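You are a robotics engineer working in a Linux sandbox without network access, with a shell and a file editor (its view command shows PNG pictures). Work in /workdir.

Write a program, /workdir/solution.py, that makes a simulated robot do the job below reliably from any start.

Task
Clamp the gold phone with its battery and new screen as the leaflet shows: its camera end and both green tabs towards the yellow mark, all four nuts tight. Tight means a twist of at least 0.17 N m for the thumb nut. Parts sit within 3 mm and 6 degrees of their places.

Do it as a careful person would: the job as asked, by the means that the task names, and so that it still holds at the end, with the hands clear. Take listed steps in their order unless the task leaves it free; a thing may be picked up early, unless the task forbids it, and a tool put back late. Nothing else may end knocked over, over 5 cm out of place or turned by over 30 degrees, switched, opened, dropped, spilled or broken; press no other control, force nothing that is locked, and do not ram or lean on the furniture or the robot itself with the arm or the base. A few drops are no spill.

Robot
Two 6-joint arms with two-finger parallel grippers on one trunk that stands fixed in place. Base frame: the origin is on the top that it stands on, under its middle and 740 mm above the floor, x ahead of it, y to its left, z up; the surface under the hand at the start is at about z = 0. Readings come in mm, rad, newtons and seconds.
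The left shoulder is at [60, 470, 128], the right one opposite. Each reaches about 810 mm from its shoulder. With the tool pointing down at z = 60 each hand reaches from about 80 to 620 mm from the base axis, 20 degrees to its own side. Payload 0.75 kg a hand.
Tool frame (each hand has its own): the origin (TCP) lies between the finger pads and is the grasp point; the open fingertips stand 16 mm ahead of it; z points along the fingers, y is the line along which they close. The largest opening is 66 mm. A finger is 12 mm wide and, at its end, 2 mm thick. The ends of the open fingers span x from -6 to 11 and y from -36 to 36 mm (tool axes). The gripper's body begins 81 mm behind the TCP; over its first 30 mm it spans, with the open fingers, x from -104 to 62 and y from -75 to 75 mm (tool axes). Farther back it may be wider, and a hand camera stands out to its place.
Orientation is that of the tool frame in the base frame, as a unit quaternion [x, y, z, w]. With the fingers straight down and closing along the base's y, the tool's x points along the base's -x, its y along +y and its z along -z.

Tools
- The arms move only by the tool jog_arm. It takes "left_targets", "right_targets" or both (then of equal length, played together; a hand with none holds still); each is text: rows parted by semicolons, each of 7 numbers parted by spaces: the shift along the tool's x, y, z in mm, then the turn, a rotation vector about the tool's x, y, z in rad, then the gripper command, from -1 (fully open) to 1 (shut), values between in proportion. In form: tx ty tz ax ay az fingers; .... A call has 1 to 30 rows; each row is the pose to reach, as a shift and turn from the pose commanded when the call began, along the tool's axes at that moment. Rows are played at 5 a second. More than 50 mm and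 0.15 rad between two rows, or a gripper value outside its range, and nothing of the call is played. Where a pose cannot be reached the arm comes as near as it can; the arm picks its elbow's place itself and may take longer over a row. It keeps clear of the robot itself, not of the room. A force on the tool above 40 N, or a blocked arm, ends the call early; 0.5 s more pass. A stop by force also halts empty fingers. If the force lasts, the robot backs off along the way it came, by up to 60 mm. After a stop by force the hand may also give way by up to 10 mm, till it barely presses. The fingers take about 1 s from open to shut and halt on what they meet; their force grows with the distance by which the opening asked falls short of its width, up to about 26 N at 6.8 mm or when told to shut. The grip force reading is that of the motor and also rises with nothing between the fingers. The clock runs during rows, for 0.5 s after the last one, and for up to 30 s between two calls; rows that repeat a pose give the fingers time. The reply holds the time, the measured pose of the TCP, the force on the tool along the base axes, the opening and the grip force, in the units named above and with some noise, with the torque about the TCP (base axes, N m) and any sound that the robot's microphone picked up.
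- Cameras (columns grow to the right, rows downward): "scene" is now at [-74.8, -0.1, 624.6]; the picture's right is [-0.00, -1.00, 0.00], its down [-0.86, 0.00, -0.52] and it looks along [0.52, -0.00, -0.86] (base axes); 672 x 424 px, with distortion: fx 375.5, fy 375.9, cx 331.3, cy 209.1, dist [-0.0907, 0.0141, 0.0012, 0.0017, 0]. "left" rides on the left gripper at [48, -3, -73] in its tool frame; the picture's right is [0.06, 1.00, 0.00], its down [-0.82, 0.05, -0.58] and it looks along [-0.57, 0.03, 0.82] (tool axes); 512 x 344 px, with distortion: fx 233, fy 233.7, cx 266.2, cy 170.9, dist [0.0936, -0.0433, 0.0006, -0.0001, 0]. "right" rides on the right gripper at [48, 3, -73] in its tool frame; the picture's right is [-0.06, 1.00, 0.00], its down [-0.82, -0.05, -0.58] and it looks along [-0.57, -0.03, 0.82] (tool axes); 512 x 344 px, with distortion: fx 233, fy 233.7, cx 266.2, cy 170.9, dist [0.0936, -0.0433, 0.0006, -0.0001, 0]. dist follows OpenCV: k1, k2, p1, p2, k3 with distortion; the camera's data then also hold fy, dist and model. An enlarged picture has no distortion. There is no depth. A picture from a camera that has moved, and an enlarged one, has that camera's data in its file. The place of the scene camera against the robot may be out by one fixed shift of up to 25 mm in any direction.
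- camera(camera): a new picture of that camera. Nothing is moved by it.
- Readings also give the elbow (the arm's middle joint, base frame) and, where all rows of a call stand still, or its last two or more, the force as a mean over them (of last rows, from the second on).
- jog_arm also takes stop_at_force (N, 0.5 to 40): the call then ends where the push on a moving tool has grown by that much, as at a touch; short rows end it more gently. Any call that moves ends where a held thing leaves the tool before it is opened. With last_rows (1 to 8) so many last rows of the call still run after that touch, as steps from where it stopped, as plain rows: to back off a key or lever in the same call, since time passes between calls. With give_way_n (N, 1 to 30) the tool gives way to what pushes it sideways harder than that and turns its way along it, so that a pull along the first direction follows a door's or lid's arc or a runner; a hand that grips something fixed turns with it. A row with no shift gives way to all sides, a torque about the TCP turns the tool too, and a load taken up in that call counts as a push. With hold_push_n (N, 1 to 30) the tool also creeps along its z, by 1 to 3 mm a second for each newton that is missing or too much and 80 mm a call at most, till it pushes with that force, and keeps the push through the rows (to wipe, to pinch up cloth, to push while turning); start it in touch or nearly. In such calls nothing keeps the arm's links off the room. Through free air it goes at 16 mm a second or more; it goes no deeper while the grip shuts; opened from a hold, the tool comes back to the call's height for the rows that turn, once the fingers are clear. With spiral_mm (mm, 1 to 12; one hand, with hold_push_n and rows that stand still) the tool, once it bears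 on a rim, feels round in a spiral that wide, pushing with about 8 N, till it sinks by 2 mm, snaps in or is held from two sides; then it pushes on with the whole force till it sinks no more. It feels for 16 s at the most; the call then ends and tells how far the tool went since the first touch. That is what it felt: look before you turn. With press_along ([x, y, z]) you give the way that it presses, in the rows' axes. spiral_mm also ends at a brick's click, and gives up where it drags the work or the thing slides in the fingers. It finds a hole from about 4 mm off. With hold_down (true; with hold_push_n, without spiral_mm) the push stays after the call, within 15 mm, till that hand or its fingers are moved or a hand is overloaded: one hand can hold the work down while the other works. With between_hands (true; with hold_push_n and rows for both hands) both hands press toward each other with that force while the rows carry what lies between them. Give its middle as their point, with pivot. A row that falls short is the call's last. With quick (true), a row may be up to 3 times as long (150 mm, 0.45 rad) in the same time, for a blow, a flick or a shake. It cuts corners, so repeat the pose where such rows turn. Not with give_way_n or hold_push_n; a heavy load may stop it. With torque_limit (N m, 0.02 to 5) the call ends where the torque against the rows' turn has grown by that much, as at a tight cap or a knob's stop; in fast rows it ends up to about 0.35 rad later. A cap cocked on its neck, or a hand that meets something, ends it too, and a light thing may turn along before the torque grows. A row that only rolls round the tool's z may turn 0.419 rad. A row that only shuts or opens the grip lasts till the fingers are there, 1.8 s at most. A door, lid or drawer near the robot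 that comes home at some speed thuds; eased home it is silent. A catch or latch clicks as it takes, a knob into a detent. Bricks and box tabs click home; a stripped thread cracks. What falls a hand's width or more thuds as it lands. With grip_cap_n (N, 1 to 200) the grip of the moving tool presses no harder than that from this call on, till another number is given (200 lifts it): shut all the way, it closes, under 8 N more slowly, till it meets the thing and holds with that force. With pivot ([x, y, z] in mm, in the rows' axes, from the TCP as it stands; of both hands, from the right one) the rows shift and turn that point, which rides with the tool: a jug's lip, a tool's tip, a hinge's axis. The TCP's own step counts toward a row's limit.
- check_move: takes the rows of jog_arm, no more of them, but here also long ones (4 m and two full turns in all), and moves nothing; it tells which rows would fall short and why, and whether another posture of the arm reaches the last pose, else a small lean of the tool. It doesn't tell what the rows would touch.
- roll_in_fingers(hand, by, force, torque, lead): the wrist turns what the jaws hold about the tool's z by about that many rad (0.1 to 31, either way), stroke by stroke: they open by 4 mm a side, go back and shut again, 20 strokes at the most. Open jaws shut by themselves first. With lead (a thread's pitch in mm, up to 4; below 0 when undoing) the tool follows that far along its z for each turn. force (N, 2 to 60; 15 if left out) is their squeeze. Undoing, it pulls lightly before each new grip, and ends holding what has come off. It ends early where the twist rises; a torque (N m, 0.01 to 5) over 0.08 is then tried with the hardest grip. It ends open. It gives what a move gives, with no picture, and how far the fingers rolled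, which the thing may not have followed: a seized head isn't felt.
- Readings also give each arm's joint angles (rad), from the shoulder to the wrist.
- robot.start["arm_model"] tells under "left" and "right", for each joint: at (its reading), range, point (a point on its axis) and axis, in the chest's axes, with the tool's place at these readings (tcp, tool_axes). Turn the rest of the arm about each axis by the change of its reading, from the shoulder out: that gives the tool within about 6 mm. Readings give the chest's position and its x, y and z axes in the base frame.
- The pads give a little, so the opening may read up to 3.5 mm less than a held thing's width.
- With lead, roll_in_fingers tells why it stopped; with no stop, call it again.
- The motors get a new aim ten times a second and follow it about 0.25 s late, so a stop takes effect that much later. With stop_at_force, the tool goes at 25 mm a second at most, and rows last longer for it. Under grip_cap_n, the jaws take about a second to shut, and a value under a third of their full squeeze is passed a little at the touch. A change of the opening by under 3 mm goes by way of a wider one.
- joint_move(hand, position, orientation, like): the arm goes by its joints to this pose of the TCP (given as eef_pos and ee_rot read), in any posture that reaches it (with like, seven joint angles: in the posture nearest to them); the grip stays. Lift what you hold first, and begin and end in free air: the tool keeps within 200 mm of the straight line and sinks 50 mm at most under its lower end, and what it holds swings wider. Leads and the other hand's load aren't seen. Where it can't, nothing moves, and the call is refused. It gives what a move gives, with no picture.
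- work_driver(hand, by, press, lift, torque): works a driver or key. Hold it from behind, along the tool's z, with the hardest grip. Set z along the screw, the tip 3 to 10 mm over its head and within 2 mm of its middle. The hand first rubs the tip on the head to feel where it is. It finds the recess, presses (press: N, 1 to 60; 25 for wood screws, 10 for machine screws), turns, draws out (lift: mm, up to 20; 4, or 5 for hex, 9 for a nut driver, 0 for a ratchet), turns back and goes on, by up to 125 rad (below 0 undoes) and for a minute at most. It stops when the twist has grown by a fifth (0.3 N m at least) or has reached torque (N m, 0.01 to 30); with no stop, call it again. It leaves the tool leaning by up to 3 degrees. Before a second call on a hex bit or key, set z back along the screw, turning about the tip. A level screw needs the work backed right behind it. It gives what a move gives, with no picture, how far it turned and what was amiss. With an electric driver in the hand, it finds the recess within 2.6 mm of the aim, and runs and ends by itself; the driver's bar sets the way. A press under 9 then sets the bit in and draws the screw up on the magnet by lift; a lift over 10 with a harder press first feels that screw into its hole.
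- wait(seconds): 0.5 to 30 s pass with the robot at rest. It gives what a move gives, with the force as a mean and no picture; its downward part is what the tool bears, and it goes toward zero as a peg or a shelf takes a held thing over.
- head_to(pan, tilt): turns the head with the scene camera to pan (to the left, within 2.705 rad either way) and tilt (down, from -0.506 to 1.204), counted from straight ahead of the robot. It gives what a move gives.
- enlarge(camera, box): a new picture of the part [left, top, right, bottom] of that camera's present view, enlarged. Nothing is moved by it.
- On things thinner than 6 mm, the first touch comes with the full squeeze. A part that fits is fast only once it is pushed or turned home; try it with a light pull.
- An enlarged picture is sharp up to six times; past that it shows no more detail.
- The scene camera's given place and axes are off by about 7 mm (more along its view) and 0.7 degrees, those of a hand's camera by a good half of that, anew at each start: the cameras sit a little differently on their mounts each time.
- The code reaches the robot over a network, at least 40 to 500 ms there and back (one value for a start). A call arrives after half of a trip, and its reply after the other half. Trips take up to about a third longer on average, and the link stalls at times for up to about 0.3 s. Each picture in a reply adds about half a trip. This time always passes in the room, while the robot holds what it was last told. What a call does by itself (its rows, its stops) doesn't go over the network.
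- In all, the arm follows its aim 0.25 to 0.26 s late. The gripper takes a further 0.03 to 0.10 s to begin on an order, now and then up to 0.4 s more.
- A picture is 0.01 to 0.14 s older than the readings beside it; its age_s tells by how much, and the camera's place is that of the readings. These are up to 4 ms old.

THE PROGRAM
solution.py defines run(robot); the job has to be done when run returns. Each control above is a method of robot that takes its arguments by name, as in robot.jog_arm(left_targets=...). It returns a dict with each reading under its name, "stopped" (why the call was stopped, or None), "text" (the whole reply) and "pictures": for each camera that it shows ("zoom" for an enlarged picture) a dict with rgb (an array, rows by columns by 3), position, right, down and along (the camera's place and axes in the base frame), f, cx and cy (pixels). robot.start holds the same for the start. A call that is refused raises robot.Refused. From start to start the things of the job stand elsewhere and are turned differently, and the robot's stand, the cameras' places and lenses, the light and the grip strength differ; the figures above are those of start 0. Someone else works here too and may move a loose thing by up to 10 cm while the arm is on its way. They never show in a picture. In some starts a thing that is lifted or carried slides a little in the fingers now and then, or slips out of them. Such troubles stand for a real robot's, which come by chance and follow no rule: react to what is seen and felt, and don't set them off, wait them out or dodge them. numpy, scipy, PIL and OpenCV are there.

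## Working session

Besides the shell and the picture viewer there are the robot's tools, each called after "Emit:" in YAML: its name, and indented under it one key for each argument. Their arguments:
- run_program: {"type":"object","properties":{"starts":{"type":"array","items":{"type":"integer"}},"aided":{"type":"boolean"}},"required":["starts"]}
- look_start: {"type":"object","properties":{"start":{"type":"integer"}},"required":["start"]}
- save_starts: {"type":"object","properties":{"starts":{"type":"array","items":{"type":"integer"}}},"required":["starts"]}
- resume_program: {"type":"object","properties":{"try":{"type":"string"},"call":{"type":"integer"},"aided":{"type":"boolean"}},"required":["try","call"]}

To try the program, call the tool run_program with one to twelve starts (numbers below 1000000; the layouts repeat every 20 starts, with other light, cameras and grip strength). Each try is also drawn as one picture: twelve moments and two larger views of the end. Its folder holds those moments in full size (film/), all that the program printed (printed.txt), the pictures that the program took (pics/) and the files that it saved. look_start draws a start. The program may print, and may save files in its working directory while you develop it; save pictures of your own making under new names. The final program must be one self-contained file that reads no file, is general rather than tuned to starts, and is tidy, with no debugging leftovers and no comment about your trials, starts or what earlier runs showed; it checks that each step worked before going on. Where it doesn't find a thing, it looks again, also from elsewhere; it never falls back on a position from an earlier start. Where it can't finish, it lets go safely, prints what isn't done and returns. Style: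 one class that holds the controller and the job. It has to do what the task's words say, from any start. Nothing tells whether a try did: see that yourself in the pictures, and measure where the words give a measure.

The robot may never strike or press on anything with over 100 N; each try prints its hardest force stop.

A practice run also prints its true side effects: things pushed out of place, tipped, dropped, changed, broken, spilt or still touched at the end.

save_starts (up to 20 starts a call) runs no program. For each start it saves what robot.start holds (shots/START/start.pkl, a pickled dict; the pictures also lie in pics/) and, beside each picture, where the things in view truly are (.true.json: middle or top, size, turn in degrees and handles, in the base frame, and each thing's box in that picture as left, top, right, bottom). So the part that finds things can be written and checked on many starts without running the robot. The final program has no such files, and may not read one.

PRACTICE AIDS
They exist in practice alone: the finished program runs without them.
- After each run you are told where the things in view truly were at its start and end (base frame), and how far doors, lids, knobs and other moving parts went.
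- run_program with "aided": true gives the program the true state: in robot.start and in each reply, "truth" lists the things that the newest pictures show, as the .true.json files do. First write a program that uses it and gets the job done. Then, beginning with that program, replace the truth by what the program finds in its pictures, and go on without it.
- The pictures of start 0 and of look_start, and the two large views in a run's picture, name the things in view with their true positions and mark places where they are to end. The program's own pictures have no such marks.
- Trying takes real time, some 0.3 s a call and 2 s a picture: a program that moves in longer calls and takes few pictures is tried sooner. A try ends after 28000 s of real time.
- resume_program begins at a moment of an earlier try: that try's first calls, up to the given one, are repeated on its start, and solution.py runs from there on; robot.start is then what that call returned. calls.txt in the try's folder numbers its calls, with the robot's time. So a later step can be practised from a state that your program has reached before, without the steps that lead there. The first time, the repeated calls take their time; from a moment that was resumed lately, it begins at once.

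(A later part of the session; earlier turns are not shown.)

```bash
cd /workdir && ls && ls src tmp | head -100 && wc -l src/*.py && cat build.sh && cat src/h_job.py
```

```text
build.sh
dev.py
exp_head.py
mont.py
pics
runs
shots
solution.py
src
start0
sub.py
sum.sh
tmp
vis0.py
src:
a_core.py
b_shapes.py
c_parts.py
d_pictures.py
e_control.py
exp1.py
exp2.py
exp3.py
exp4.py
exp5.py
exp6.py
exp7.py
f_survey.py
g_plan.py
h_job.py
keys.py
wrap.py

tmp:
a.png
b.png
c1.py
c2.py
c3.py
c4.py
c5.py
c6.py
cal.py
cal2.py
cal3.py
cal4.py
cal5.py
cal6.py
clampfit.py
cmd.py
e.py
fake.py
final.py
g.py
geo.pkl
geo.py
h.py
h1.py
j1.py
j2.py
j3.py
j4.py
j5.py
j6.py
k.py
left.png
m.py
m0.png
m12.png
m18.png
m2.py
m6.png
nuts.py
o1.txt
o2.txt
obs.pkl
offs.py
p1.py
p2.py
p3.py
p4.py
p5.py
parts.py
pnp.pkl
pnp.py
r1.py
r2.py
r3.py
refit.py
right.png
s0.png
s1.py
s2.py
s3.py
s4.py
s5.png
s5.py
s6.py
sight.pkl
slide.py
state2.pkl
t.py
t1.py
x.py
x5.pkl
  163 src/a_core.py
  166 src/b_shapes.py
  153 src/c_parts.py
  279 src/d_pictures.py
  346 src/e_control.py
   20 src/exp1.py
   20 src/exp2.py
   15 src/exp3.py
   11 src/exp4.py
   30 src/exp5.py
   41 src/exp6.py
    1 src/exp7.py
  121 src/f_survey.py
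  112 src/g_plan.py
  347 src/h_job.py
    1 src/keys.py
   78 src/wrap.py
 1904 total
#!/bin/bash
cd /workdir; cat src/[a-h]_*.py > tmp/final.py
if [ $# = 0 ]; then cp tmp/final.py solution.py; else cat tmp/final.py src/wrap.py "$@" > solution.py; fi
python3 -c "compile(open('solution.py').read(),'solution.py','exec')"

    # ------------------------------------------------------------ handling a part

    def loose(self, kind):
        return [part for part in self.parts if part.kind == kind and not part.step]

    def forget(self, *parts):
        self.parts = [other for other in self.parts if all(other is not part for part in parts)]

    def sight(self, camera, part, doubt, slack, **options):
        """Fit a part, which may lie so many mm from where it is thought to, to a new picture."""
        room = body(part.shape, part.pose)
        view = self.look(camera, block(*zip(room.low - doubt, room.high + doubt)), part)
        return refit(view, part.shape, part.pose, doubt, slack, **options)

    def on_clamp(self, part):
        return (abs(apply(inverse(self.clamp) @ part.pose, part.shape.middle) - UP * 70) < (75, 100, 50)).all()

    def sight_clamp(self, hand):
        """Locate the clamp afresh from where the hand is; that also takes up what is left of the arm's errors."""
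        view = self.look(hand, but=self)
        fit = fit_shape([view], CLAMP, self.clamp, (5, 3, 2, 1.5), (1.5, 1.5, 0.7, 0.003, 0.003, 0.01))
        if fit.score < 0.45:
            found = locate(view, CLAMP, [self.clamp], 30, 2, (8, 8, 2, 0.003, 0.003, 0.04))
            fit = max(fit, found, key=lambda fit: fit.score)
        if fit.score < 0.35:
            raise Setback("the clamp can't be made out")
        self.move_clamp(fit.pose)

    def move_clamp(self, T):
        for part in self.parts:
            if part.step:
                part.pose = T @ inverse(self.clamp) @ part.pose
        self.clamp = T

    def holds(self, hand, width):
        return -4.5 < self.reading[f"{hand}_finger_gap"] - width < 2.5

    def check_hold(self, hand):
        """See how the part sits in the fingers now."""
        hold, tool = self.hold, self.tool(hand)
        if not self.holds(hand, hold.width):
            raise Setback(f"the {hold.part.kind} has slipped")
        hold.part.pose = tool @ hold.pose
        fit = self.sight(hand, hold.part, 8, (2, 0.7, 2, 0.02, 0.15, 0.02), axes=tool[:3, :3])
        if fit.score < 0.35:
            raise Setback(f"the {hold.part.kind} can't be made out in the fingers")
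        hold.part.pose, hold.pose = fit.pose, inverse(tool) @ fit.pose

    def rise(self, hand):
        self.trim = np.zeros(3)
        self.glide(hand, self.near(hand, raised(self.tool(hand), HOVER)), step=12)

    def inspect(self, move):
        """Look at a loose part from above; False if what is seen calls for a new plan."""
        hand, part, grip = move.hand, move.part, move.grip.pose
        part.pose, self.opening[hand] = part.pose @ move.take.spin, move.take.opening
        planned = part.pose @ grip
        self.travel(hand, self.near(hand, raised(planned, HOVER)))
        slack = (8, 8, 1.5 if part.shape.radius < 30 else 5, 0.08, 0.08, 0.1)
        fit = self.sight(hand, part, 16, slack, either_way=True)
        if fit.score < 0.45:
            self.forget(part)
            raise Setback(f"the {part.kind} is not where it was")
        part.pose, target = fit.pose, fit.pose @ grip
        cost = self.crowding(hand, raised(target, move.leeway), move.take.opening, self.obstacles(part))
        return cost + self.strain(hand, target, 25) < move.take.cost + 2 and steps_between(planned, target, 4) < 2.5

    def pick(self, move):
        hand, part, grip = move.hand, move.part, move.grip
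        target = part.pose @ grip.pose
        self.glide(hand, self.near(hand, raised(target, 25)), raised(target, 5), step=12, rest=False)
        self.settle(hand, target, 1.3, 0.8)
        self.set_fingers(hand, 0, grip_cap_n=part.shape.force)
        for _ in range(2):
            if self.reading[f"{hand}_finger_gap"] < grip.width / 2 and part.pose[2, 3] > 4:
                part.pose, target = raised(part.pose, -4), raised(target, -4)
                self.set_fingers(hand, move.take.opening)
                self.glide(hand, target, step=3)
                self.set_fingers(hand, 0)
        if not self.holds(hand, grip.width):
            self.set_fingers(hand, move.take.opening)
            self.forget(part)
            raise Setback(f"the fingers do not meet the {part.kind} as they should")
        tool = self.tool(hand)
        self.hold = Record(hand=hand, part=part, width=grip.width, source=part.pose, taken=tool,
                           pose=inverse(tool) @ part.pose)
        self.hold.pose[1, 3] -= apply(self.hold.pose @ grip.pose, PAD)[1]
        self.glide(hand, raised(target, 25), step=10, rest=False)

    def release(self, hand, opening):
        part = self.hold.part
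        part.pose, self.hold = self.tool(hand) @ self.hold.pose, None
        self.set_fingers(hand, opening)
        self.rise(hand)

    def set_down(self, hand, goal, tool, opening):
        """Put the held part at its goal; if it has turned too far in the fingers, as low from this tool pose."""
        self.travel(hand, self.near(hand, raised(tool, 25)))
        with suppress(Setback):
            self.check_hold(hand)
        points, target = self.hold.part.shape.points, goal @ inverse(self.hold.pose)
        if self.strain(hand, target, 5) == np.inf:
            target = raised(tool, apply(goal, points)[:, 2].min() - apply(tool @ self.hold.pose, points)[:, 2].min())
        with suppress(Setback):
            self.glide(hand, raised(target, 5), step=10, rest=False)
            self.glide(hand, raised(target, -0.7), step=3)
        self.release(hand, opening)

    def standing_off(self, hand, seat):
        """How far the held part's middle lies from where the seat has it, and how high its highest point."""
        self.check_hold(hand)
        part = self.hold.part
        points = np.vstack([part.shape.middle, part.shape.points])
        offsets = apply(part.pose, points) - apply(seat, points)
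        return offsets[0], offsets[:, 2].max()

    def feed(self, hand, step, seat, floor, target):
        """Lower the held part, which is over its seat, as far as the fingers can follow; False if it catches."""
        drop = max(shortfall(target, floor), step.lead_in)
        first = max(step.entry - 5, drop - 1)
        self.glide(hand, raised(target, first), step=3)
        middle, top = self.standing_off(hand, seat)
        if top > first + 3.2:
            return False
        if drop > step.entry - 2:
            return np.hypot(*middle[:2]) < 0.9
        for push in (1, 2, 3) if first > drop else ():
            target = raised(target, (seat @ inverse(self.hold.pose) - target)[2, 3])
            drop = max(shortfall(target, floor), step.lead_in)
            self.sway_down(hand, raised(target, drop - push), 1.3 if self.hold.part.shape.radius > 30 else 0.7)
            middle, top = self.standing_off(hand, seat)
            if middle[2] < drop + 3 and top < max(step.entry - 6, drop + 2.5):
                return True
            downhill = (self.hold.part.pose @ inverse(seat))[:3, 2] * (1, 1, 0)
            target = pose(np.clip(15 * downhill, -1, 1)) @ target
        return first <= drop

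    def insert(self, hand, step, spin):
        """Feed the held part into its seat; each time that it catches, draw back and aim a little aside."""
        seat, floor = self.clamp @ step.seat @ spin, self.clamp[2, 3] + step.floor
        for aside in SEEK:
            target = pose(aside) @ seat @ inverse(self.hold.pose)
            above = max(step.entry, shortfall(target, floor)) + 2.5
            self.settle(hand, raised(target, above), 0.5, 1.0, 4)
            if self.feed(hand, step, seat, floor, target):
                return
            tilt = angle_between(self.hold.part.pose[:3, 2], seat[:3, 2])
            self.glide(hand, raised(target, above + 1.5 + tilt * self.hold.part.shape.radius), step=6, rest=False)
        raise Setback(f"the {step.kind} does not go in")

    def seat(self, move, step):
        """Carry the held part to the clamp, put it in and check how it sits."""
        hand, part, spin = move.hand, move.part, move.leave.spin

        def tool(spin):
            return self.clamp @ step.seat @ spin @ inverse(self.hold.pose)

        self.travel(hand, self.near(hand, raised(tool(spin), step.entry + 14)))
        self.check_hold(hand)
        if self.angles(hand, raised(tool(spin), step.entry + 3)) is None or self.angles(hand, tool(spin)) is None:
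            raise Setback(f"the {step.kind} has turned too far in the fingers")
        self.sight_clamp(hand)
        self.insert(hand, step, spin)
        self.release(hand, move.leave.opening)
        part.pose = raised(self.clamp @ step.seat @ spin, step.lead_in)
        fit = self.sight(hand, part, 6, SEATED_SLACK, either_way=not part.shape.round)
        if fit.score < 0.45:
            raise Setback(f"the {step.kind} can't be made out in its seat")
        part.pose = fit.pose
        if not self.seated(step):
            raise Setback(f"the {step.kind} does not sit as it should")

    def seated(self, step):
        """The part that belongs to the step, if any; one that was last seen at the step's seat counts."""
        for part in self.parts:
            if part.step is step:
                return part
        shape = KINDS[step.kind]
        for part, spin in product(self.loose(step.kind), shape.spins):
            seat = raised(self.clamp @ step.seat @ spin, step.lead_in)
            middle = apply(part.pose, shape.middle) - apply(seat, shape.middle)
            heights = (apply(part.pose, shape.points) - apply(seat, shape.points))[:, 2]
            turn = np.linalg.norm(deviation(seat, part.pose)[3:])
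            if np.hypot(*middle[:2]) < 2.5 and heights.max() < 3 and turn < (0.2 if shape.round else 0.07):
                part.pose, part.step, part.stage = seat, step, STARTED if step.lead_in else IN_PLACE
                return part
        return None

    # ------------------------------------------------------------ turning a nut

    def nut_grip(self, hand, nut):
        """The tool's pose on a nut, with the wrist wound back; it leans only if the stud is far away."""
        T = pose(nut.pose[:3, 3] + UP * (TIP + 3.5), pointing_down())
        pull = (self.near(hand, T, 596) - T)[:3, 3]
        T[:3, :3] = swing(UP, UP * HAND_LENGTH + pull) @ T[:3, :3]
        q = solve_joints(hand, inverse(self.origin) @ T)
        return T @ pose(turn=rot_z(-STROKE / 2 - SIDE[hand] * q[5]))

    def reach_nut(self, nut):
        """Bring the nearer hand over a nut."""
        hand = min(HANDS, key=lambda hand: np.linalg.norm(apply(self.origin, SHOULDER[hand]) - nut.pose[:3, 3]))
        self.opening[hand] = NUT_OPENING
        self.travel(hand, self.near(hand, raised(self.nut_grip(hand, nut), 25)))
        self.sight_clamp(hand)
        return hand

    def sight_nut(self, hand, nut):
        """How far above its seat the nut still is."""
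        fit = self.sight(hand, nut, 6, (0.5, 0.5, 4, 0.02, 0.02, 0.02))
        seat = (self.clamp @ nut.step.seat)[:3, 3]
        if fit.score < 0.4 or np.linalg.norm((fit.pose[:3, 3] - seat)[:2]) > 4:
            nut.step = None
            raise Setback("the thumb nut can't be made out on its stud")
        nut.pose = pose(np.r_[seat[:2], fit.pose[2, 3]])
        return fit.pose[2, 3] - seat[2]

    def grip_nut(self, hand, nut):
        target = self.nut_grip(hand, nut)
        miss = self.miss(hand, target)
        if np.hypot(*miss[:2]) > 1.8 or abs(miss[2]) > 2.2:
            self.settle(hand, target, 1.2, 1.5, 4)
        self.set_fingers(hand, 0, grip_cap_n=200)
        if not self.holds(hand, NUT_WIDTH):
            self.set_fingers(hand, NUT_OPENING)
            raise Setback("the fingers do not meet the thumb nut as they should")

    def free_nut(self, hand, stopped):
        """Open the fingers and wind the wrist back."""
        self.opening[hand] = NUT_OPENING
        if stopped:
            self.roll(hand, 0)
            self.stay(hand)
        self.roll(hand, -SIDE[hand] * self.command[hand][5] - STROKE / 2)

    def run_down(self, nut):
        """Turn a nut down its stud, stroke by stroke, until it meets its ring."""
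        hand = self.reach_nut(nut)
        height = self.sight_nut(hand, nut)
        for _ in range(14):
            self.grip_nut(hand, nut)
            if height > nut.step.lead_in - 1:
                self.glide(hand, raised(self.nut_grip(hand, nut), -2), step=3)
            stopped = self.roll(hand, STROKE, torque_limit=0.15)
            self.free_nut(hand, stopped)
            height = self.sight_nut(hand, nut)
            if stopped and height < 1.5:
                nut.stage = IN_PLACE
                break
        self.rise(hand)

    def tighten(self, nut):
        """Turn a nut on, a little at a time, until the twist is well over what is asked and the wrist's friction."""
        hand = self.reach_nut(nut)
        if self.sight_nut(hand, nut) < 2:
            self.grip_nut(hand, nut)
            for _ in range(16):
                self.roll(hand, 0.06)
                twisting = self.reading[f"{hand}_torque"] @ forward(hand, self.joints(hand))[:3, 2]
                if not self.holds(hand, NUT_WIDTH):
                    break
                if -twisting > TIGHT_READING:
                    nut.stage = TIGHT
                    break
            self.set_fingers(hand, NUT_OPENING)
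        if nut.stage != TIGHT:
            nut.stage = STARTED
        self.rise(hand)

    # ------------------------------------------------------------ the job

    def get_ready(self):
        self.park_both()
        if not any(self.find_clamp(pan, tilt) and self.find_furniture() for pan, tilt in HEAD_AIMS):
            raise Setback("the clamp is not found")
        for hand in HANDS:
            if not (self.calibrate(hand) or self.calibrate(hand)):
                raise Setback(f"the {hand} hand's camera does not make out the clamp")
        self.survey()

    def let_go(self):
        """Put back what is held, if it still is."""
        hold = self.hold
        if hold:
            self.set_fingers(hold.hand, 0)
            hold.part.mishaps += 1
            if self.reading[f"{hold.hand}_finger_gap"] > 2.5:
                self.set_down(hold.hand, hold.source, hold.taken, hold.width + 10)
            else:
                self.hold = None
                self.forget(hold.part)

    def advance(self, step):
        """Make one move towards a step's end."""
        part = self.seated(step)
        if part is None:
            move = self.plan(step)
            if self.inspect(move) and not self.seated(step):
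                self.pick(move)
                if move.goal is None:
                    self.seat(move, step)
                else:
                    goal = move.goal @ move.leave.spin
                    self.set_down(move.hand, goal, goal @ inverse(self.hold.pose), move.leave.opening)
                    move.part.pose = move.rest
        elif part.stage == STARTED:
            self.run_down(part)
        elif part.stage == IN_PLACE and step.lead_in:
            self.tighten(part)

    def reached(self, step, stage):
        return any(part.step is step and part.stage >= stage for part in self.parts)

    def carry_out(self, step, stage, tries=16):
        upset = False
        for _ in range(tries):
            try:
                if upset:
                    self.let_go()
                    self.survey()
                    upset = False
                self.advance(step)
            except (Setback, self.robot.Refused) as setback:
                print(f"Trying again: {setback}.")
                upset = True
            if self.reached(step, stage):
                return
        raise Setback(f"the {step.kind} could not be put on")

    def run(self):
        work = [(step, IN_PLACE) for step in STEPS] + [(step, TIGHT) for step in STEPS if step.lead_in]
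        try:
            self.get_ready()
            for step, stage in work:
                self.carry_out(step, stage)
        except (Setback, self.robot.Refused) as setback:
            print(f"Giving up: {setback}.")
        for finish in (self.let_go, self.park_both):
            with suppress(Setback, self.robot.Refused):
                finish()
        left = [("tighten a " if stage == TIGHT else "put on a ") + step.kind
                for step, stage in work if not self.reached(step, stage)]
        print(f"Not done: {', '.join(left)}." if left else "The phone is clamped and all four nuts are tight.")


def run(robot):
    ClampJob(robot).run()
```

```bash
cd /workdir && cat src/a_core.py src/b_shapes.py
```

```text
"""Assemble the screen clamp round the gold phone, step by step as its leaflet shows.

Lengths are in mm and angles in rad. Poses are 4x4 matrices in the work frame: its origin is on
the table under the middle of the clamp, y points to the yellow mark and z up. Things are located
by fitting their edges to pictures; the same fits on the clamp calibrate the arms.
"""
from contextlib import suppress
from functools import lru_cache, partial
from itertools import product
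from types import SimpleNamespace as Record

import cv2
import numpy as np
from scipy.optimize import least_squares
from scipy.spatial import ConvexHull
from scipy.spatial.transform import Rotation

# ---------------------------------------------------------------- poses

DEG = np.pi / 180
UP = np.array([0.0, 0.0, 1.0])


def rot_x(a):
    c, s = np.cos(a), np.sin(a)
    return np.array([[1, 0, 0], [0, c, -s], [0, s, c]])


def rot_y(a):
    c, s = np.cos(a), np.sin(a)
    return np.array([[c, 0, s], [0, 1, 0], [-s, 0, c]])


def rot_z(a):
    c, s = np.cos(a), np.sin(a)
    return np.array([[c, -s, 0], [s, c, 0], [0, 0, 1]])


def rot(vector):
    return Rotation.from_rotvec(vector).as_matrix()


def rotvec(matrix):
    return Rotation.from_matrix(matrix).as_rotvec()


def pose(place=(0, 0, 0), turn=np.eye(3)):
    result = np.eye(4)
    result[:3, :3], result[:3, 3] = turn, place
    return result


def inverse(T):
    return pose(-T[:3, :3].T @ T[:3, 3], T[:3, :3].T)


def apply(T, points):
    return np.asarray(points, float) @ T[:3, :3].T + T[:3, 3]


def twist(x):
    return pose(x[:3], rot(x[3:]))


def untwist(T):
    return np.r_[T[:3, 3], rotvec(T[:3, :3])]


def deviation(T, other, axes=np.eye(3)):
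    """The shift and turn from one pose to the other, along and about these axes."""
    return np.r_[(other[:3, 3] - T[:3, 3]) @ axes, rotvec(other[:3, :3] @ T[:3, :3].T) @ axes]


def displaced(T, change, axes=np.eye(3)):
    return pose(T[:3, 3] + axes @ change[:3], rot(axes @ change[3:]) @ T[:3, :3])


def raised(T, height):
    return pose((0, 0, height)) @ T


def flattened(T):
    return pose(T[:3, 3] * (1, 1, 0), rot_z(np.arctan2(T[1, 0], T[0, 0])))


def unit(vector):
    return vector / (np.linalg.norm(vector, axis=-1, keepdims=True) + 1e-12)


def angle_between(a, b):
    return np.arccos(np.clip(unit(a) @ unit(b), -1, 1))


def swing(a, b):
    """The smallest rotation that takes direction a to direction b."""
    return rot(unit(np.cross(a, b)) * angle_between(a, b))


def pointing_down(yaw=0.0, lean=0.0):
    """A tool orientation, leaning about the line along which the fingers close."""
    return rot_z(yaw) @ rot_y(lean + np.pi)


def turns(count):
    return [rot_z(2 * np.pi * k / count) for k in range(count)]


# ---------------------------------------------------------------- the arms

HANDS = ("left", "right")
SIDE = {"left": -1, "right": 1}
SHOULDER = {"left": np.array([60.0, 470.0, 128.0]), "right": np.array([60.0, -470.0, 128.0])}
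UPPER_ARM, FOREARM, HAND_LENGTH = np.array([59.55, 0.0, 300.0]), 300.0, 199.8
ELBOW_STRAIGHT = np.arctan2(UPPER_ARM[0], UPPER_ARM[2])
JOINT_LOW = np.array([-2.9, -1.7, ELBOW_STRAIGHT + 0.13, -2.0, 0.25, -2.9])
JOINT_HIGH = np.array([2.9, 1.15, 2.95, 2.0, 2.12, 2.9])
TIP, MAX_GAP = 16.0, 66.0
CAMERA_MOUNT = {"left": pose((47.7, -2.9, -73.0), rot((-0.4905, -0.4615, 1.4596))),
                "right": pose((47.7, 2.8, -73.8), rot((-0.4692, -0.4980, 1.5743)))}


def forward(hand, q):
    """The tool's pose in the base frame at these joint angles."""
    s = SIDE[hand]
    upper = rot_z(s * q[0]) @ rot_y(q[1])
    fore = upper @ rot_y(q[2])
    tool = fore @ rot_z(s * q[3]) @ rot_y(q[4]) @ rot_z(s * q[5])
    return pose(SHOULDER[hand] + upper @ UPPER_ARM + fore[:, 2] * FOREARM + tool[:, 2] * HAND_LENGTH, tool)


def solve_joints(hand, T):
    """Joint angles with the elbow up for a tool pose in the base frame; None if out of reach."""
    s = SIDE[hand]
    wrist = T[:3, 3] - T[:3, 2] * HAND_LENGTH - SHOULDER[hand]
    upper = np.linalg.norm(UPPER_ARM)
    cosine = (wrist @ wrist - upper ** 2 - FOREARM ** 2) / (2 * upper * FOREARM)
    if abs(cosine) > 1:
        return None
    bend, heading = np.arccos(cosine), np.arctan2(wrist[1], wrist[0])
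    shoulder = (np.arctan2(np.hypot(*wrist[:2]), wrist[2]) - ELBOW_STRAIGHT
                - np.arctan2(FOREARM * np.sin(bend), upper + FOREARM * cosine))
    elbow = bend + ELBOW_STRAIGHT
    M = (rot_z(heading) @ rot_y(shoulder + elbow)).T @ T[:3, :3]
    return np.array([s * heading, shoulder, elbow, s * np.arctan2(M[1, 2], M[0, 2]),
                     np.arccos(np.clip(M[2, 2], -1, 1)), s * np.arctan2(M[2, 1], -M[2, 0])])


def within_reach(hand, T, reach=598.0):
    """The pose, drawn level towards the shoulder as far as it takes to reach it."""
    wrist = T[:3, 3] - T[:3, 2] * HAND_LENGTH - SHOULDER[hand]
    excess = np.hypot(*wrist[:2]) - np.sqrt(max(reach ** 2 - wrist[2] ** 2, 0))
    return pose(-max(excess, 0) * unit(wrist * (1, 1, 0))) @ T


def sag_and_play(q):
    """How far each joint sags under the arm's weight, and how far it trails a command that moves."""
    pitch = q[1] + q[2]
    elbow = 3.67 * np.sin(pitch) + 0.8 * (np.sin(pitch) * np.cos(q[4]) + np.cos(pitch) * np.sin(q[4]) * np.cos(q[3]))
    shoulder = elbow + 6.78 * np.sin(q[1] + ELBOW_STRAIGHT)
    return (np.array([0, 2.55 * shoulder, 2.8 * elbow, 0, 0, 0]) * 1e-3,
            np.array([6, 3 + 1.3 * abs(shoulder), 9.5, 4, 3, 7]) * 1e-3)


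# ---------------------------------------------------------------- shapes
# An edge sample is a row: point, tangent, the normals of its two faces (the second one points
# out of the outline) and its polarity (1: brighter inside the outline, -1: darker, 0: either).
# A solid is convex: rows of face normal and offset, negative inside.

def rectangle(a, b, radius=0.0, centre=(0, 0)):
    steps = np.linspace(0, 1, 4) if radius else [0]
    return np.array([(sx * (a - radius) + radius * np.cos((k + t) * np.pi / 2),
                      sy * (b - radius) + radius * np.sin((k + t) * np.pi / 2))
                     for k, (sx, sy) in enumerate(((1, 1), (-1, 1), (-1, -1), (1, -1)))
                     for t in steps]) + centre


def circle(radius, centre=(0, 0), count=24):
    t = np.arange(count) * 2 * np.pi / count
    return radius / np.cos(np.pi / count) * np.c_[np.cos(t), np.sin(t)] + centre


def line(a, b, face, outward, step, polarity=0):
    a, b = np.array(a, float), np.array(b, float)
    count = max(1, round(np.linalg.norm(b - a) / step))
    return [[*(a + (b - a) * (i + 0.5) / count), *unit(b - a), *face, *outward, polarity]
            for i in range(count)]


def rim(outline, z, up, step=np.inf, polarity=0, flat=False):
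    """Edge samples round a level outline: a face's border or, if flat, a pattern on a face."""
    rows = []
    for a, b in zip(outline, np.roll(outline, -1, 0)):
        outward = unit(np.array([b[1] - a[1], a[0] - b[0], 0.0])) * (0.05 if flat else 1)
        rows += line((*a, z), (*b, z), (0, 0, up), outward, step, polarity)
    return rows


def uprights(outline, z0, z1, step):
    rows = []
    for before, corner, after in zip(np.roll(outline, 1, 0), outline, np.roll(outline, -1, 0)):
        faces = [unit(np.array([d[1], -d[0], 0.0])) for d in (corner - before, after - corner)]
        rows += line((*corner, z0), (*corner, z1), *faces, step)
    return rows


def prism(outline, z0, z1):
    return np.array([(*p, z) for p in outline for z in (z0, z1)])


def post(radius, z0, z1, centre=(0, 0)):
    return prism(circle(radius * 0.97, centre, 10), z0, z1)


def block(xs, ys, zs):
    return np.array(list(product(xs, ys, zs)), float)


def wire_frame(corners, step):
    """Points along the edges of a convex hull."""
    hull = ConvexHull(corners)
    points = [corners]
    for i, k in product(range(len(hull.simplices)), range(3)):
        other = hull.neighbors[i, k]
        if other > i and hull.equations[i, :3] @ hull.equations[other, :3] < 0.999:
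            a, b = corners[np.delete(hull.simplices[i], k)]
            points.append(np.linspace(a, b, int(np.linalg.norm(b - a) / step) + 2)[1:-1])
    return np.vstack(points)


def make_shape(lumps, edges=(), tubes=(), spots=(), step=6, **more):
    """lumps: the corners of its convex pieces; tubes: its round walls; spots: marks that tell its
    sides apart, each a point, a plain point on the same face, the face's way up and a colour."""
    points = np.vstack([wire_frame(lump, step) for lump in lumps])
    return Record(solids=[np.unique(ConvexHull(lump).equations.round(5), axis=0) for lump in lumps],
                  points=points, middle=(points.min(0) + points.max(0)) / 2,
                  edges=np.array(edges).reshape(-1, 13), tubes=tubes, spots=spots, **more)


def body(shape, T=np.eye(4)):
    """A shape's room when it stands at this pose."""
    points = apply(T, shape.points)
    normals = [solid[:, :3] @ T[:3, :3].T for solid in shape.solids]
    return Record(points=points, low=points.min(0), high=points.max(0),
                  solids=[np.c_[n, solid[:, 3] - n @ T[:3, 3]] for n, solid in zip(normals, shape.solids)])


def clearance(moving, others, enough):
    """The least distance between one body and the others, as far as it is less than enough."""
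    least = enough
    for other in others:
        if (moving.low < other.high + least).all() and (other.low < moving.high + least).all():
            for a, b in ((moving, other), (other, moving)):
                near = a.points[((a.points > b.low - enough) & (a.points < b.high + enough)).all(1)]
                for solid in b.solids if len(near) else ():
                    least = min(least, (near @ solid[:, :3].T + solid[:, 3]).max(1).min())
    return least


def passage(points, ways, solid, grow=0.0):
    """Where the lines from the points along the ways enter and leave a solid, in lengths of the way."""
    rate = ways @ solid[:, :3].T + 1e-9
    t = (grow - points @ solid[:, :3].T - solid[:, 3]) / rate
    return np.where(rate < 0, t, -np.inf).max(1), np.where(rate > 0, t, np.inf).min(1)


def height_above(points, bodies):
    """How far the points can sink together before one of them meets the table or a body."""
    least = points[:, 2].min()
    for other in bodies:
        if (points.min(0) < other.high)[:2].all() and (other.low < points.max(0))[:2].all():
            for solid in other.solids:
                enter, leave = passage(points, -UP, solid, -0.5)
                least = min(least, enter[enter < leave].min(initial=np.inf) - 0.5)
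    return least


def finger_corner(gap, side, front, outer, height):
    return np.array([8.2 + 0.22 * height if front else -2 - 0.36 * height,
                     side * (gap / 2 + (1.75 + 0.38 * height if outer else 0.2 + 0.1 * height)), TIP - height])


@lru_cache(None)
def fingers(gap):
    lumps, edges = [], []
    for side in (1, -1):
        corner = partial(finger_corner, gap, side)
        lumps.append(np.array([corner(*which) for which in product((0, 1), (0, 1), (0, 68))]))
        root = ((20, 52), (27, 58.5), (29, 65), (22, 97), (-28, 97), (-28, 66), (-22, 52))
        lumps.append(np.array([(x, side * (gap / 2 + y), TIP - h) for x, h in root for y in (4, 2 + 0.39 * h)]))
        edges += line(corner(1, 1, 1), corner(1, 1, 22), (1, 0, 0), (0, side, 0.38), 1, -1)
        edges += line(corner(0, 0, 1), corner(0, 0, 22), (0, -side, 0), (-1, 0, 0.36), 1, -1)
        edges += line(corner(0, 0, 0), corner(1, 0, 0), (0, -side, 0), UP, 1, -1)
    return make_shape(lumps, edges, step=4)


PALM = make_shape([block((-30, 36), (-75, 75), (-111, -72)), block((-38, 38), (-42, 42), (-230, -111)),
                   block((-106, -38), (-24, 24), (-125, -82)), block((30, 66), (-16, 16), (-100, -61))], step=12)

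DARK, GREEN, YELLOW = (-0.58, -0.58, -0.58), (-0.7, 1.0, -0.3), (0.5, 0.5, -1.0)
TABLE_BLUE = (-0.27, 0.21, -0.19)
QUARTERS = ((-1, -1), (1, -1), (1, 1), (-1, 1))
RISER, PLATE_TOP, PIN_TOP, COLLAR_TOP, STUD_TOP = 8.0, 20.0, 31.9, 52.6, 82.7
STUDS = [(52.0 * u, 30.0 * v) for u, v in QUARTERS]


def clamp_shape():
    outline = rectangle(75, 100, 8)
    lumps, tubes = [prism(outline, 8, PLATE_TOP - 0.4)], []
    edges = rim(outline, 18.8, 1, 4, -1) + rim(outline, 9.1, -1, 4, -1)
    edges += rim(rectangle(14.2, 6.2, 0, (0, 89)), PLATE_TOP, 1, 2, 1, True)
    for stud, (u, v) in zip(STUDS, QUARTERS):
        lumps += [post(7, PLATE_TOP, COLLAR_TOP, stud), post(3, COLLAR_TOP, STUD_TOP - 0.5, stud)]
        tubes += [(*stud, 7, PLATE_TOP, COLLAR_TOP), (*stud, 3, COLLAR_TOP, STUD_TOP - 1)]
        edges += rim(circle(7, stud, 14), COLLAR_TOP, 1) + rim(circle(2, stud, 8), STUD_TOP, 1)
        for pin in ((34.9 * u, 54.4 * v), (21.4 * u, 67.9 * v)):
            lumps.append(post(2.4, PLATE_TOP, PIN_TOP - 0.5, pin))
            edges += rim(circle(1.6, pin, 8), PIN_TOP, 1, polarity=1)
    return make_shape(lumps, edges, tubes, [((0, 89, PLATE_TOP), (0, -89, PLATE_TOP), 1, YELLOW)])


CLAMP = clamp_shape()
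BOARD = make_shape([prism(rectangle(144.6, 413.5), 0, 8)], rim(rectangle(144.6, 413.5), 8, 1, 10, 1), step=10)
LEAFLET_SHEET = rectangle(210.4, 150.5, 0, (0, 150.5))
LEAFLET = make_shape([prism(LEAFLET_SHEET, -6, 0)], rim(LEAFLET_SHEET, 0, 1, 8), step=15)
TRUNK = [make_shape([post(62, 0, 20), np.vstack([post(45, 20, 60), post(25, 330, 340, (-50, 0))])], step=20)] + [
    make_shape([post(115, 0, 25, SHOULDER[hand][:2]), post(85, 25, 190, SHOULDER[hand][:2])], step=20)
    for hand in HANDS]
```

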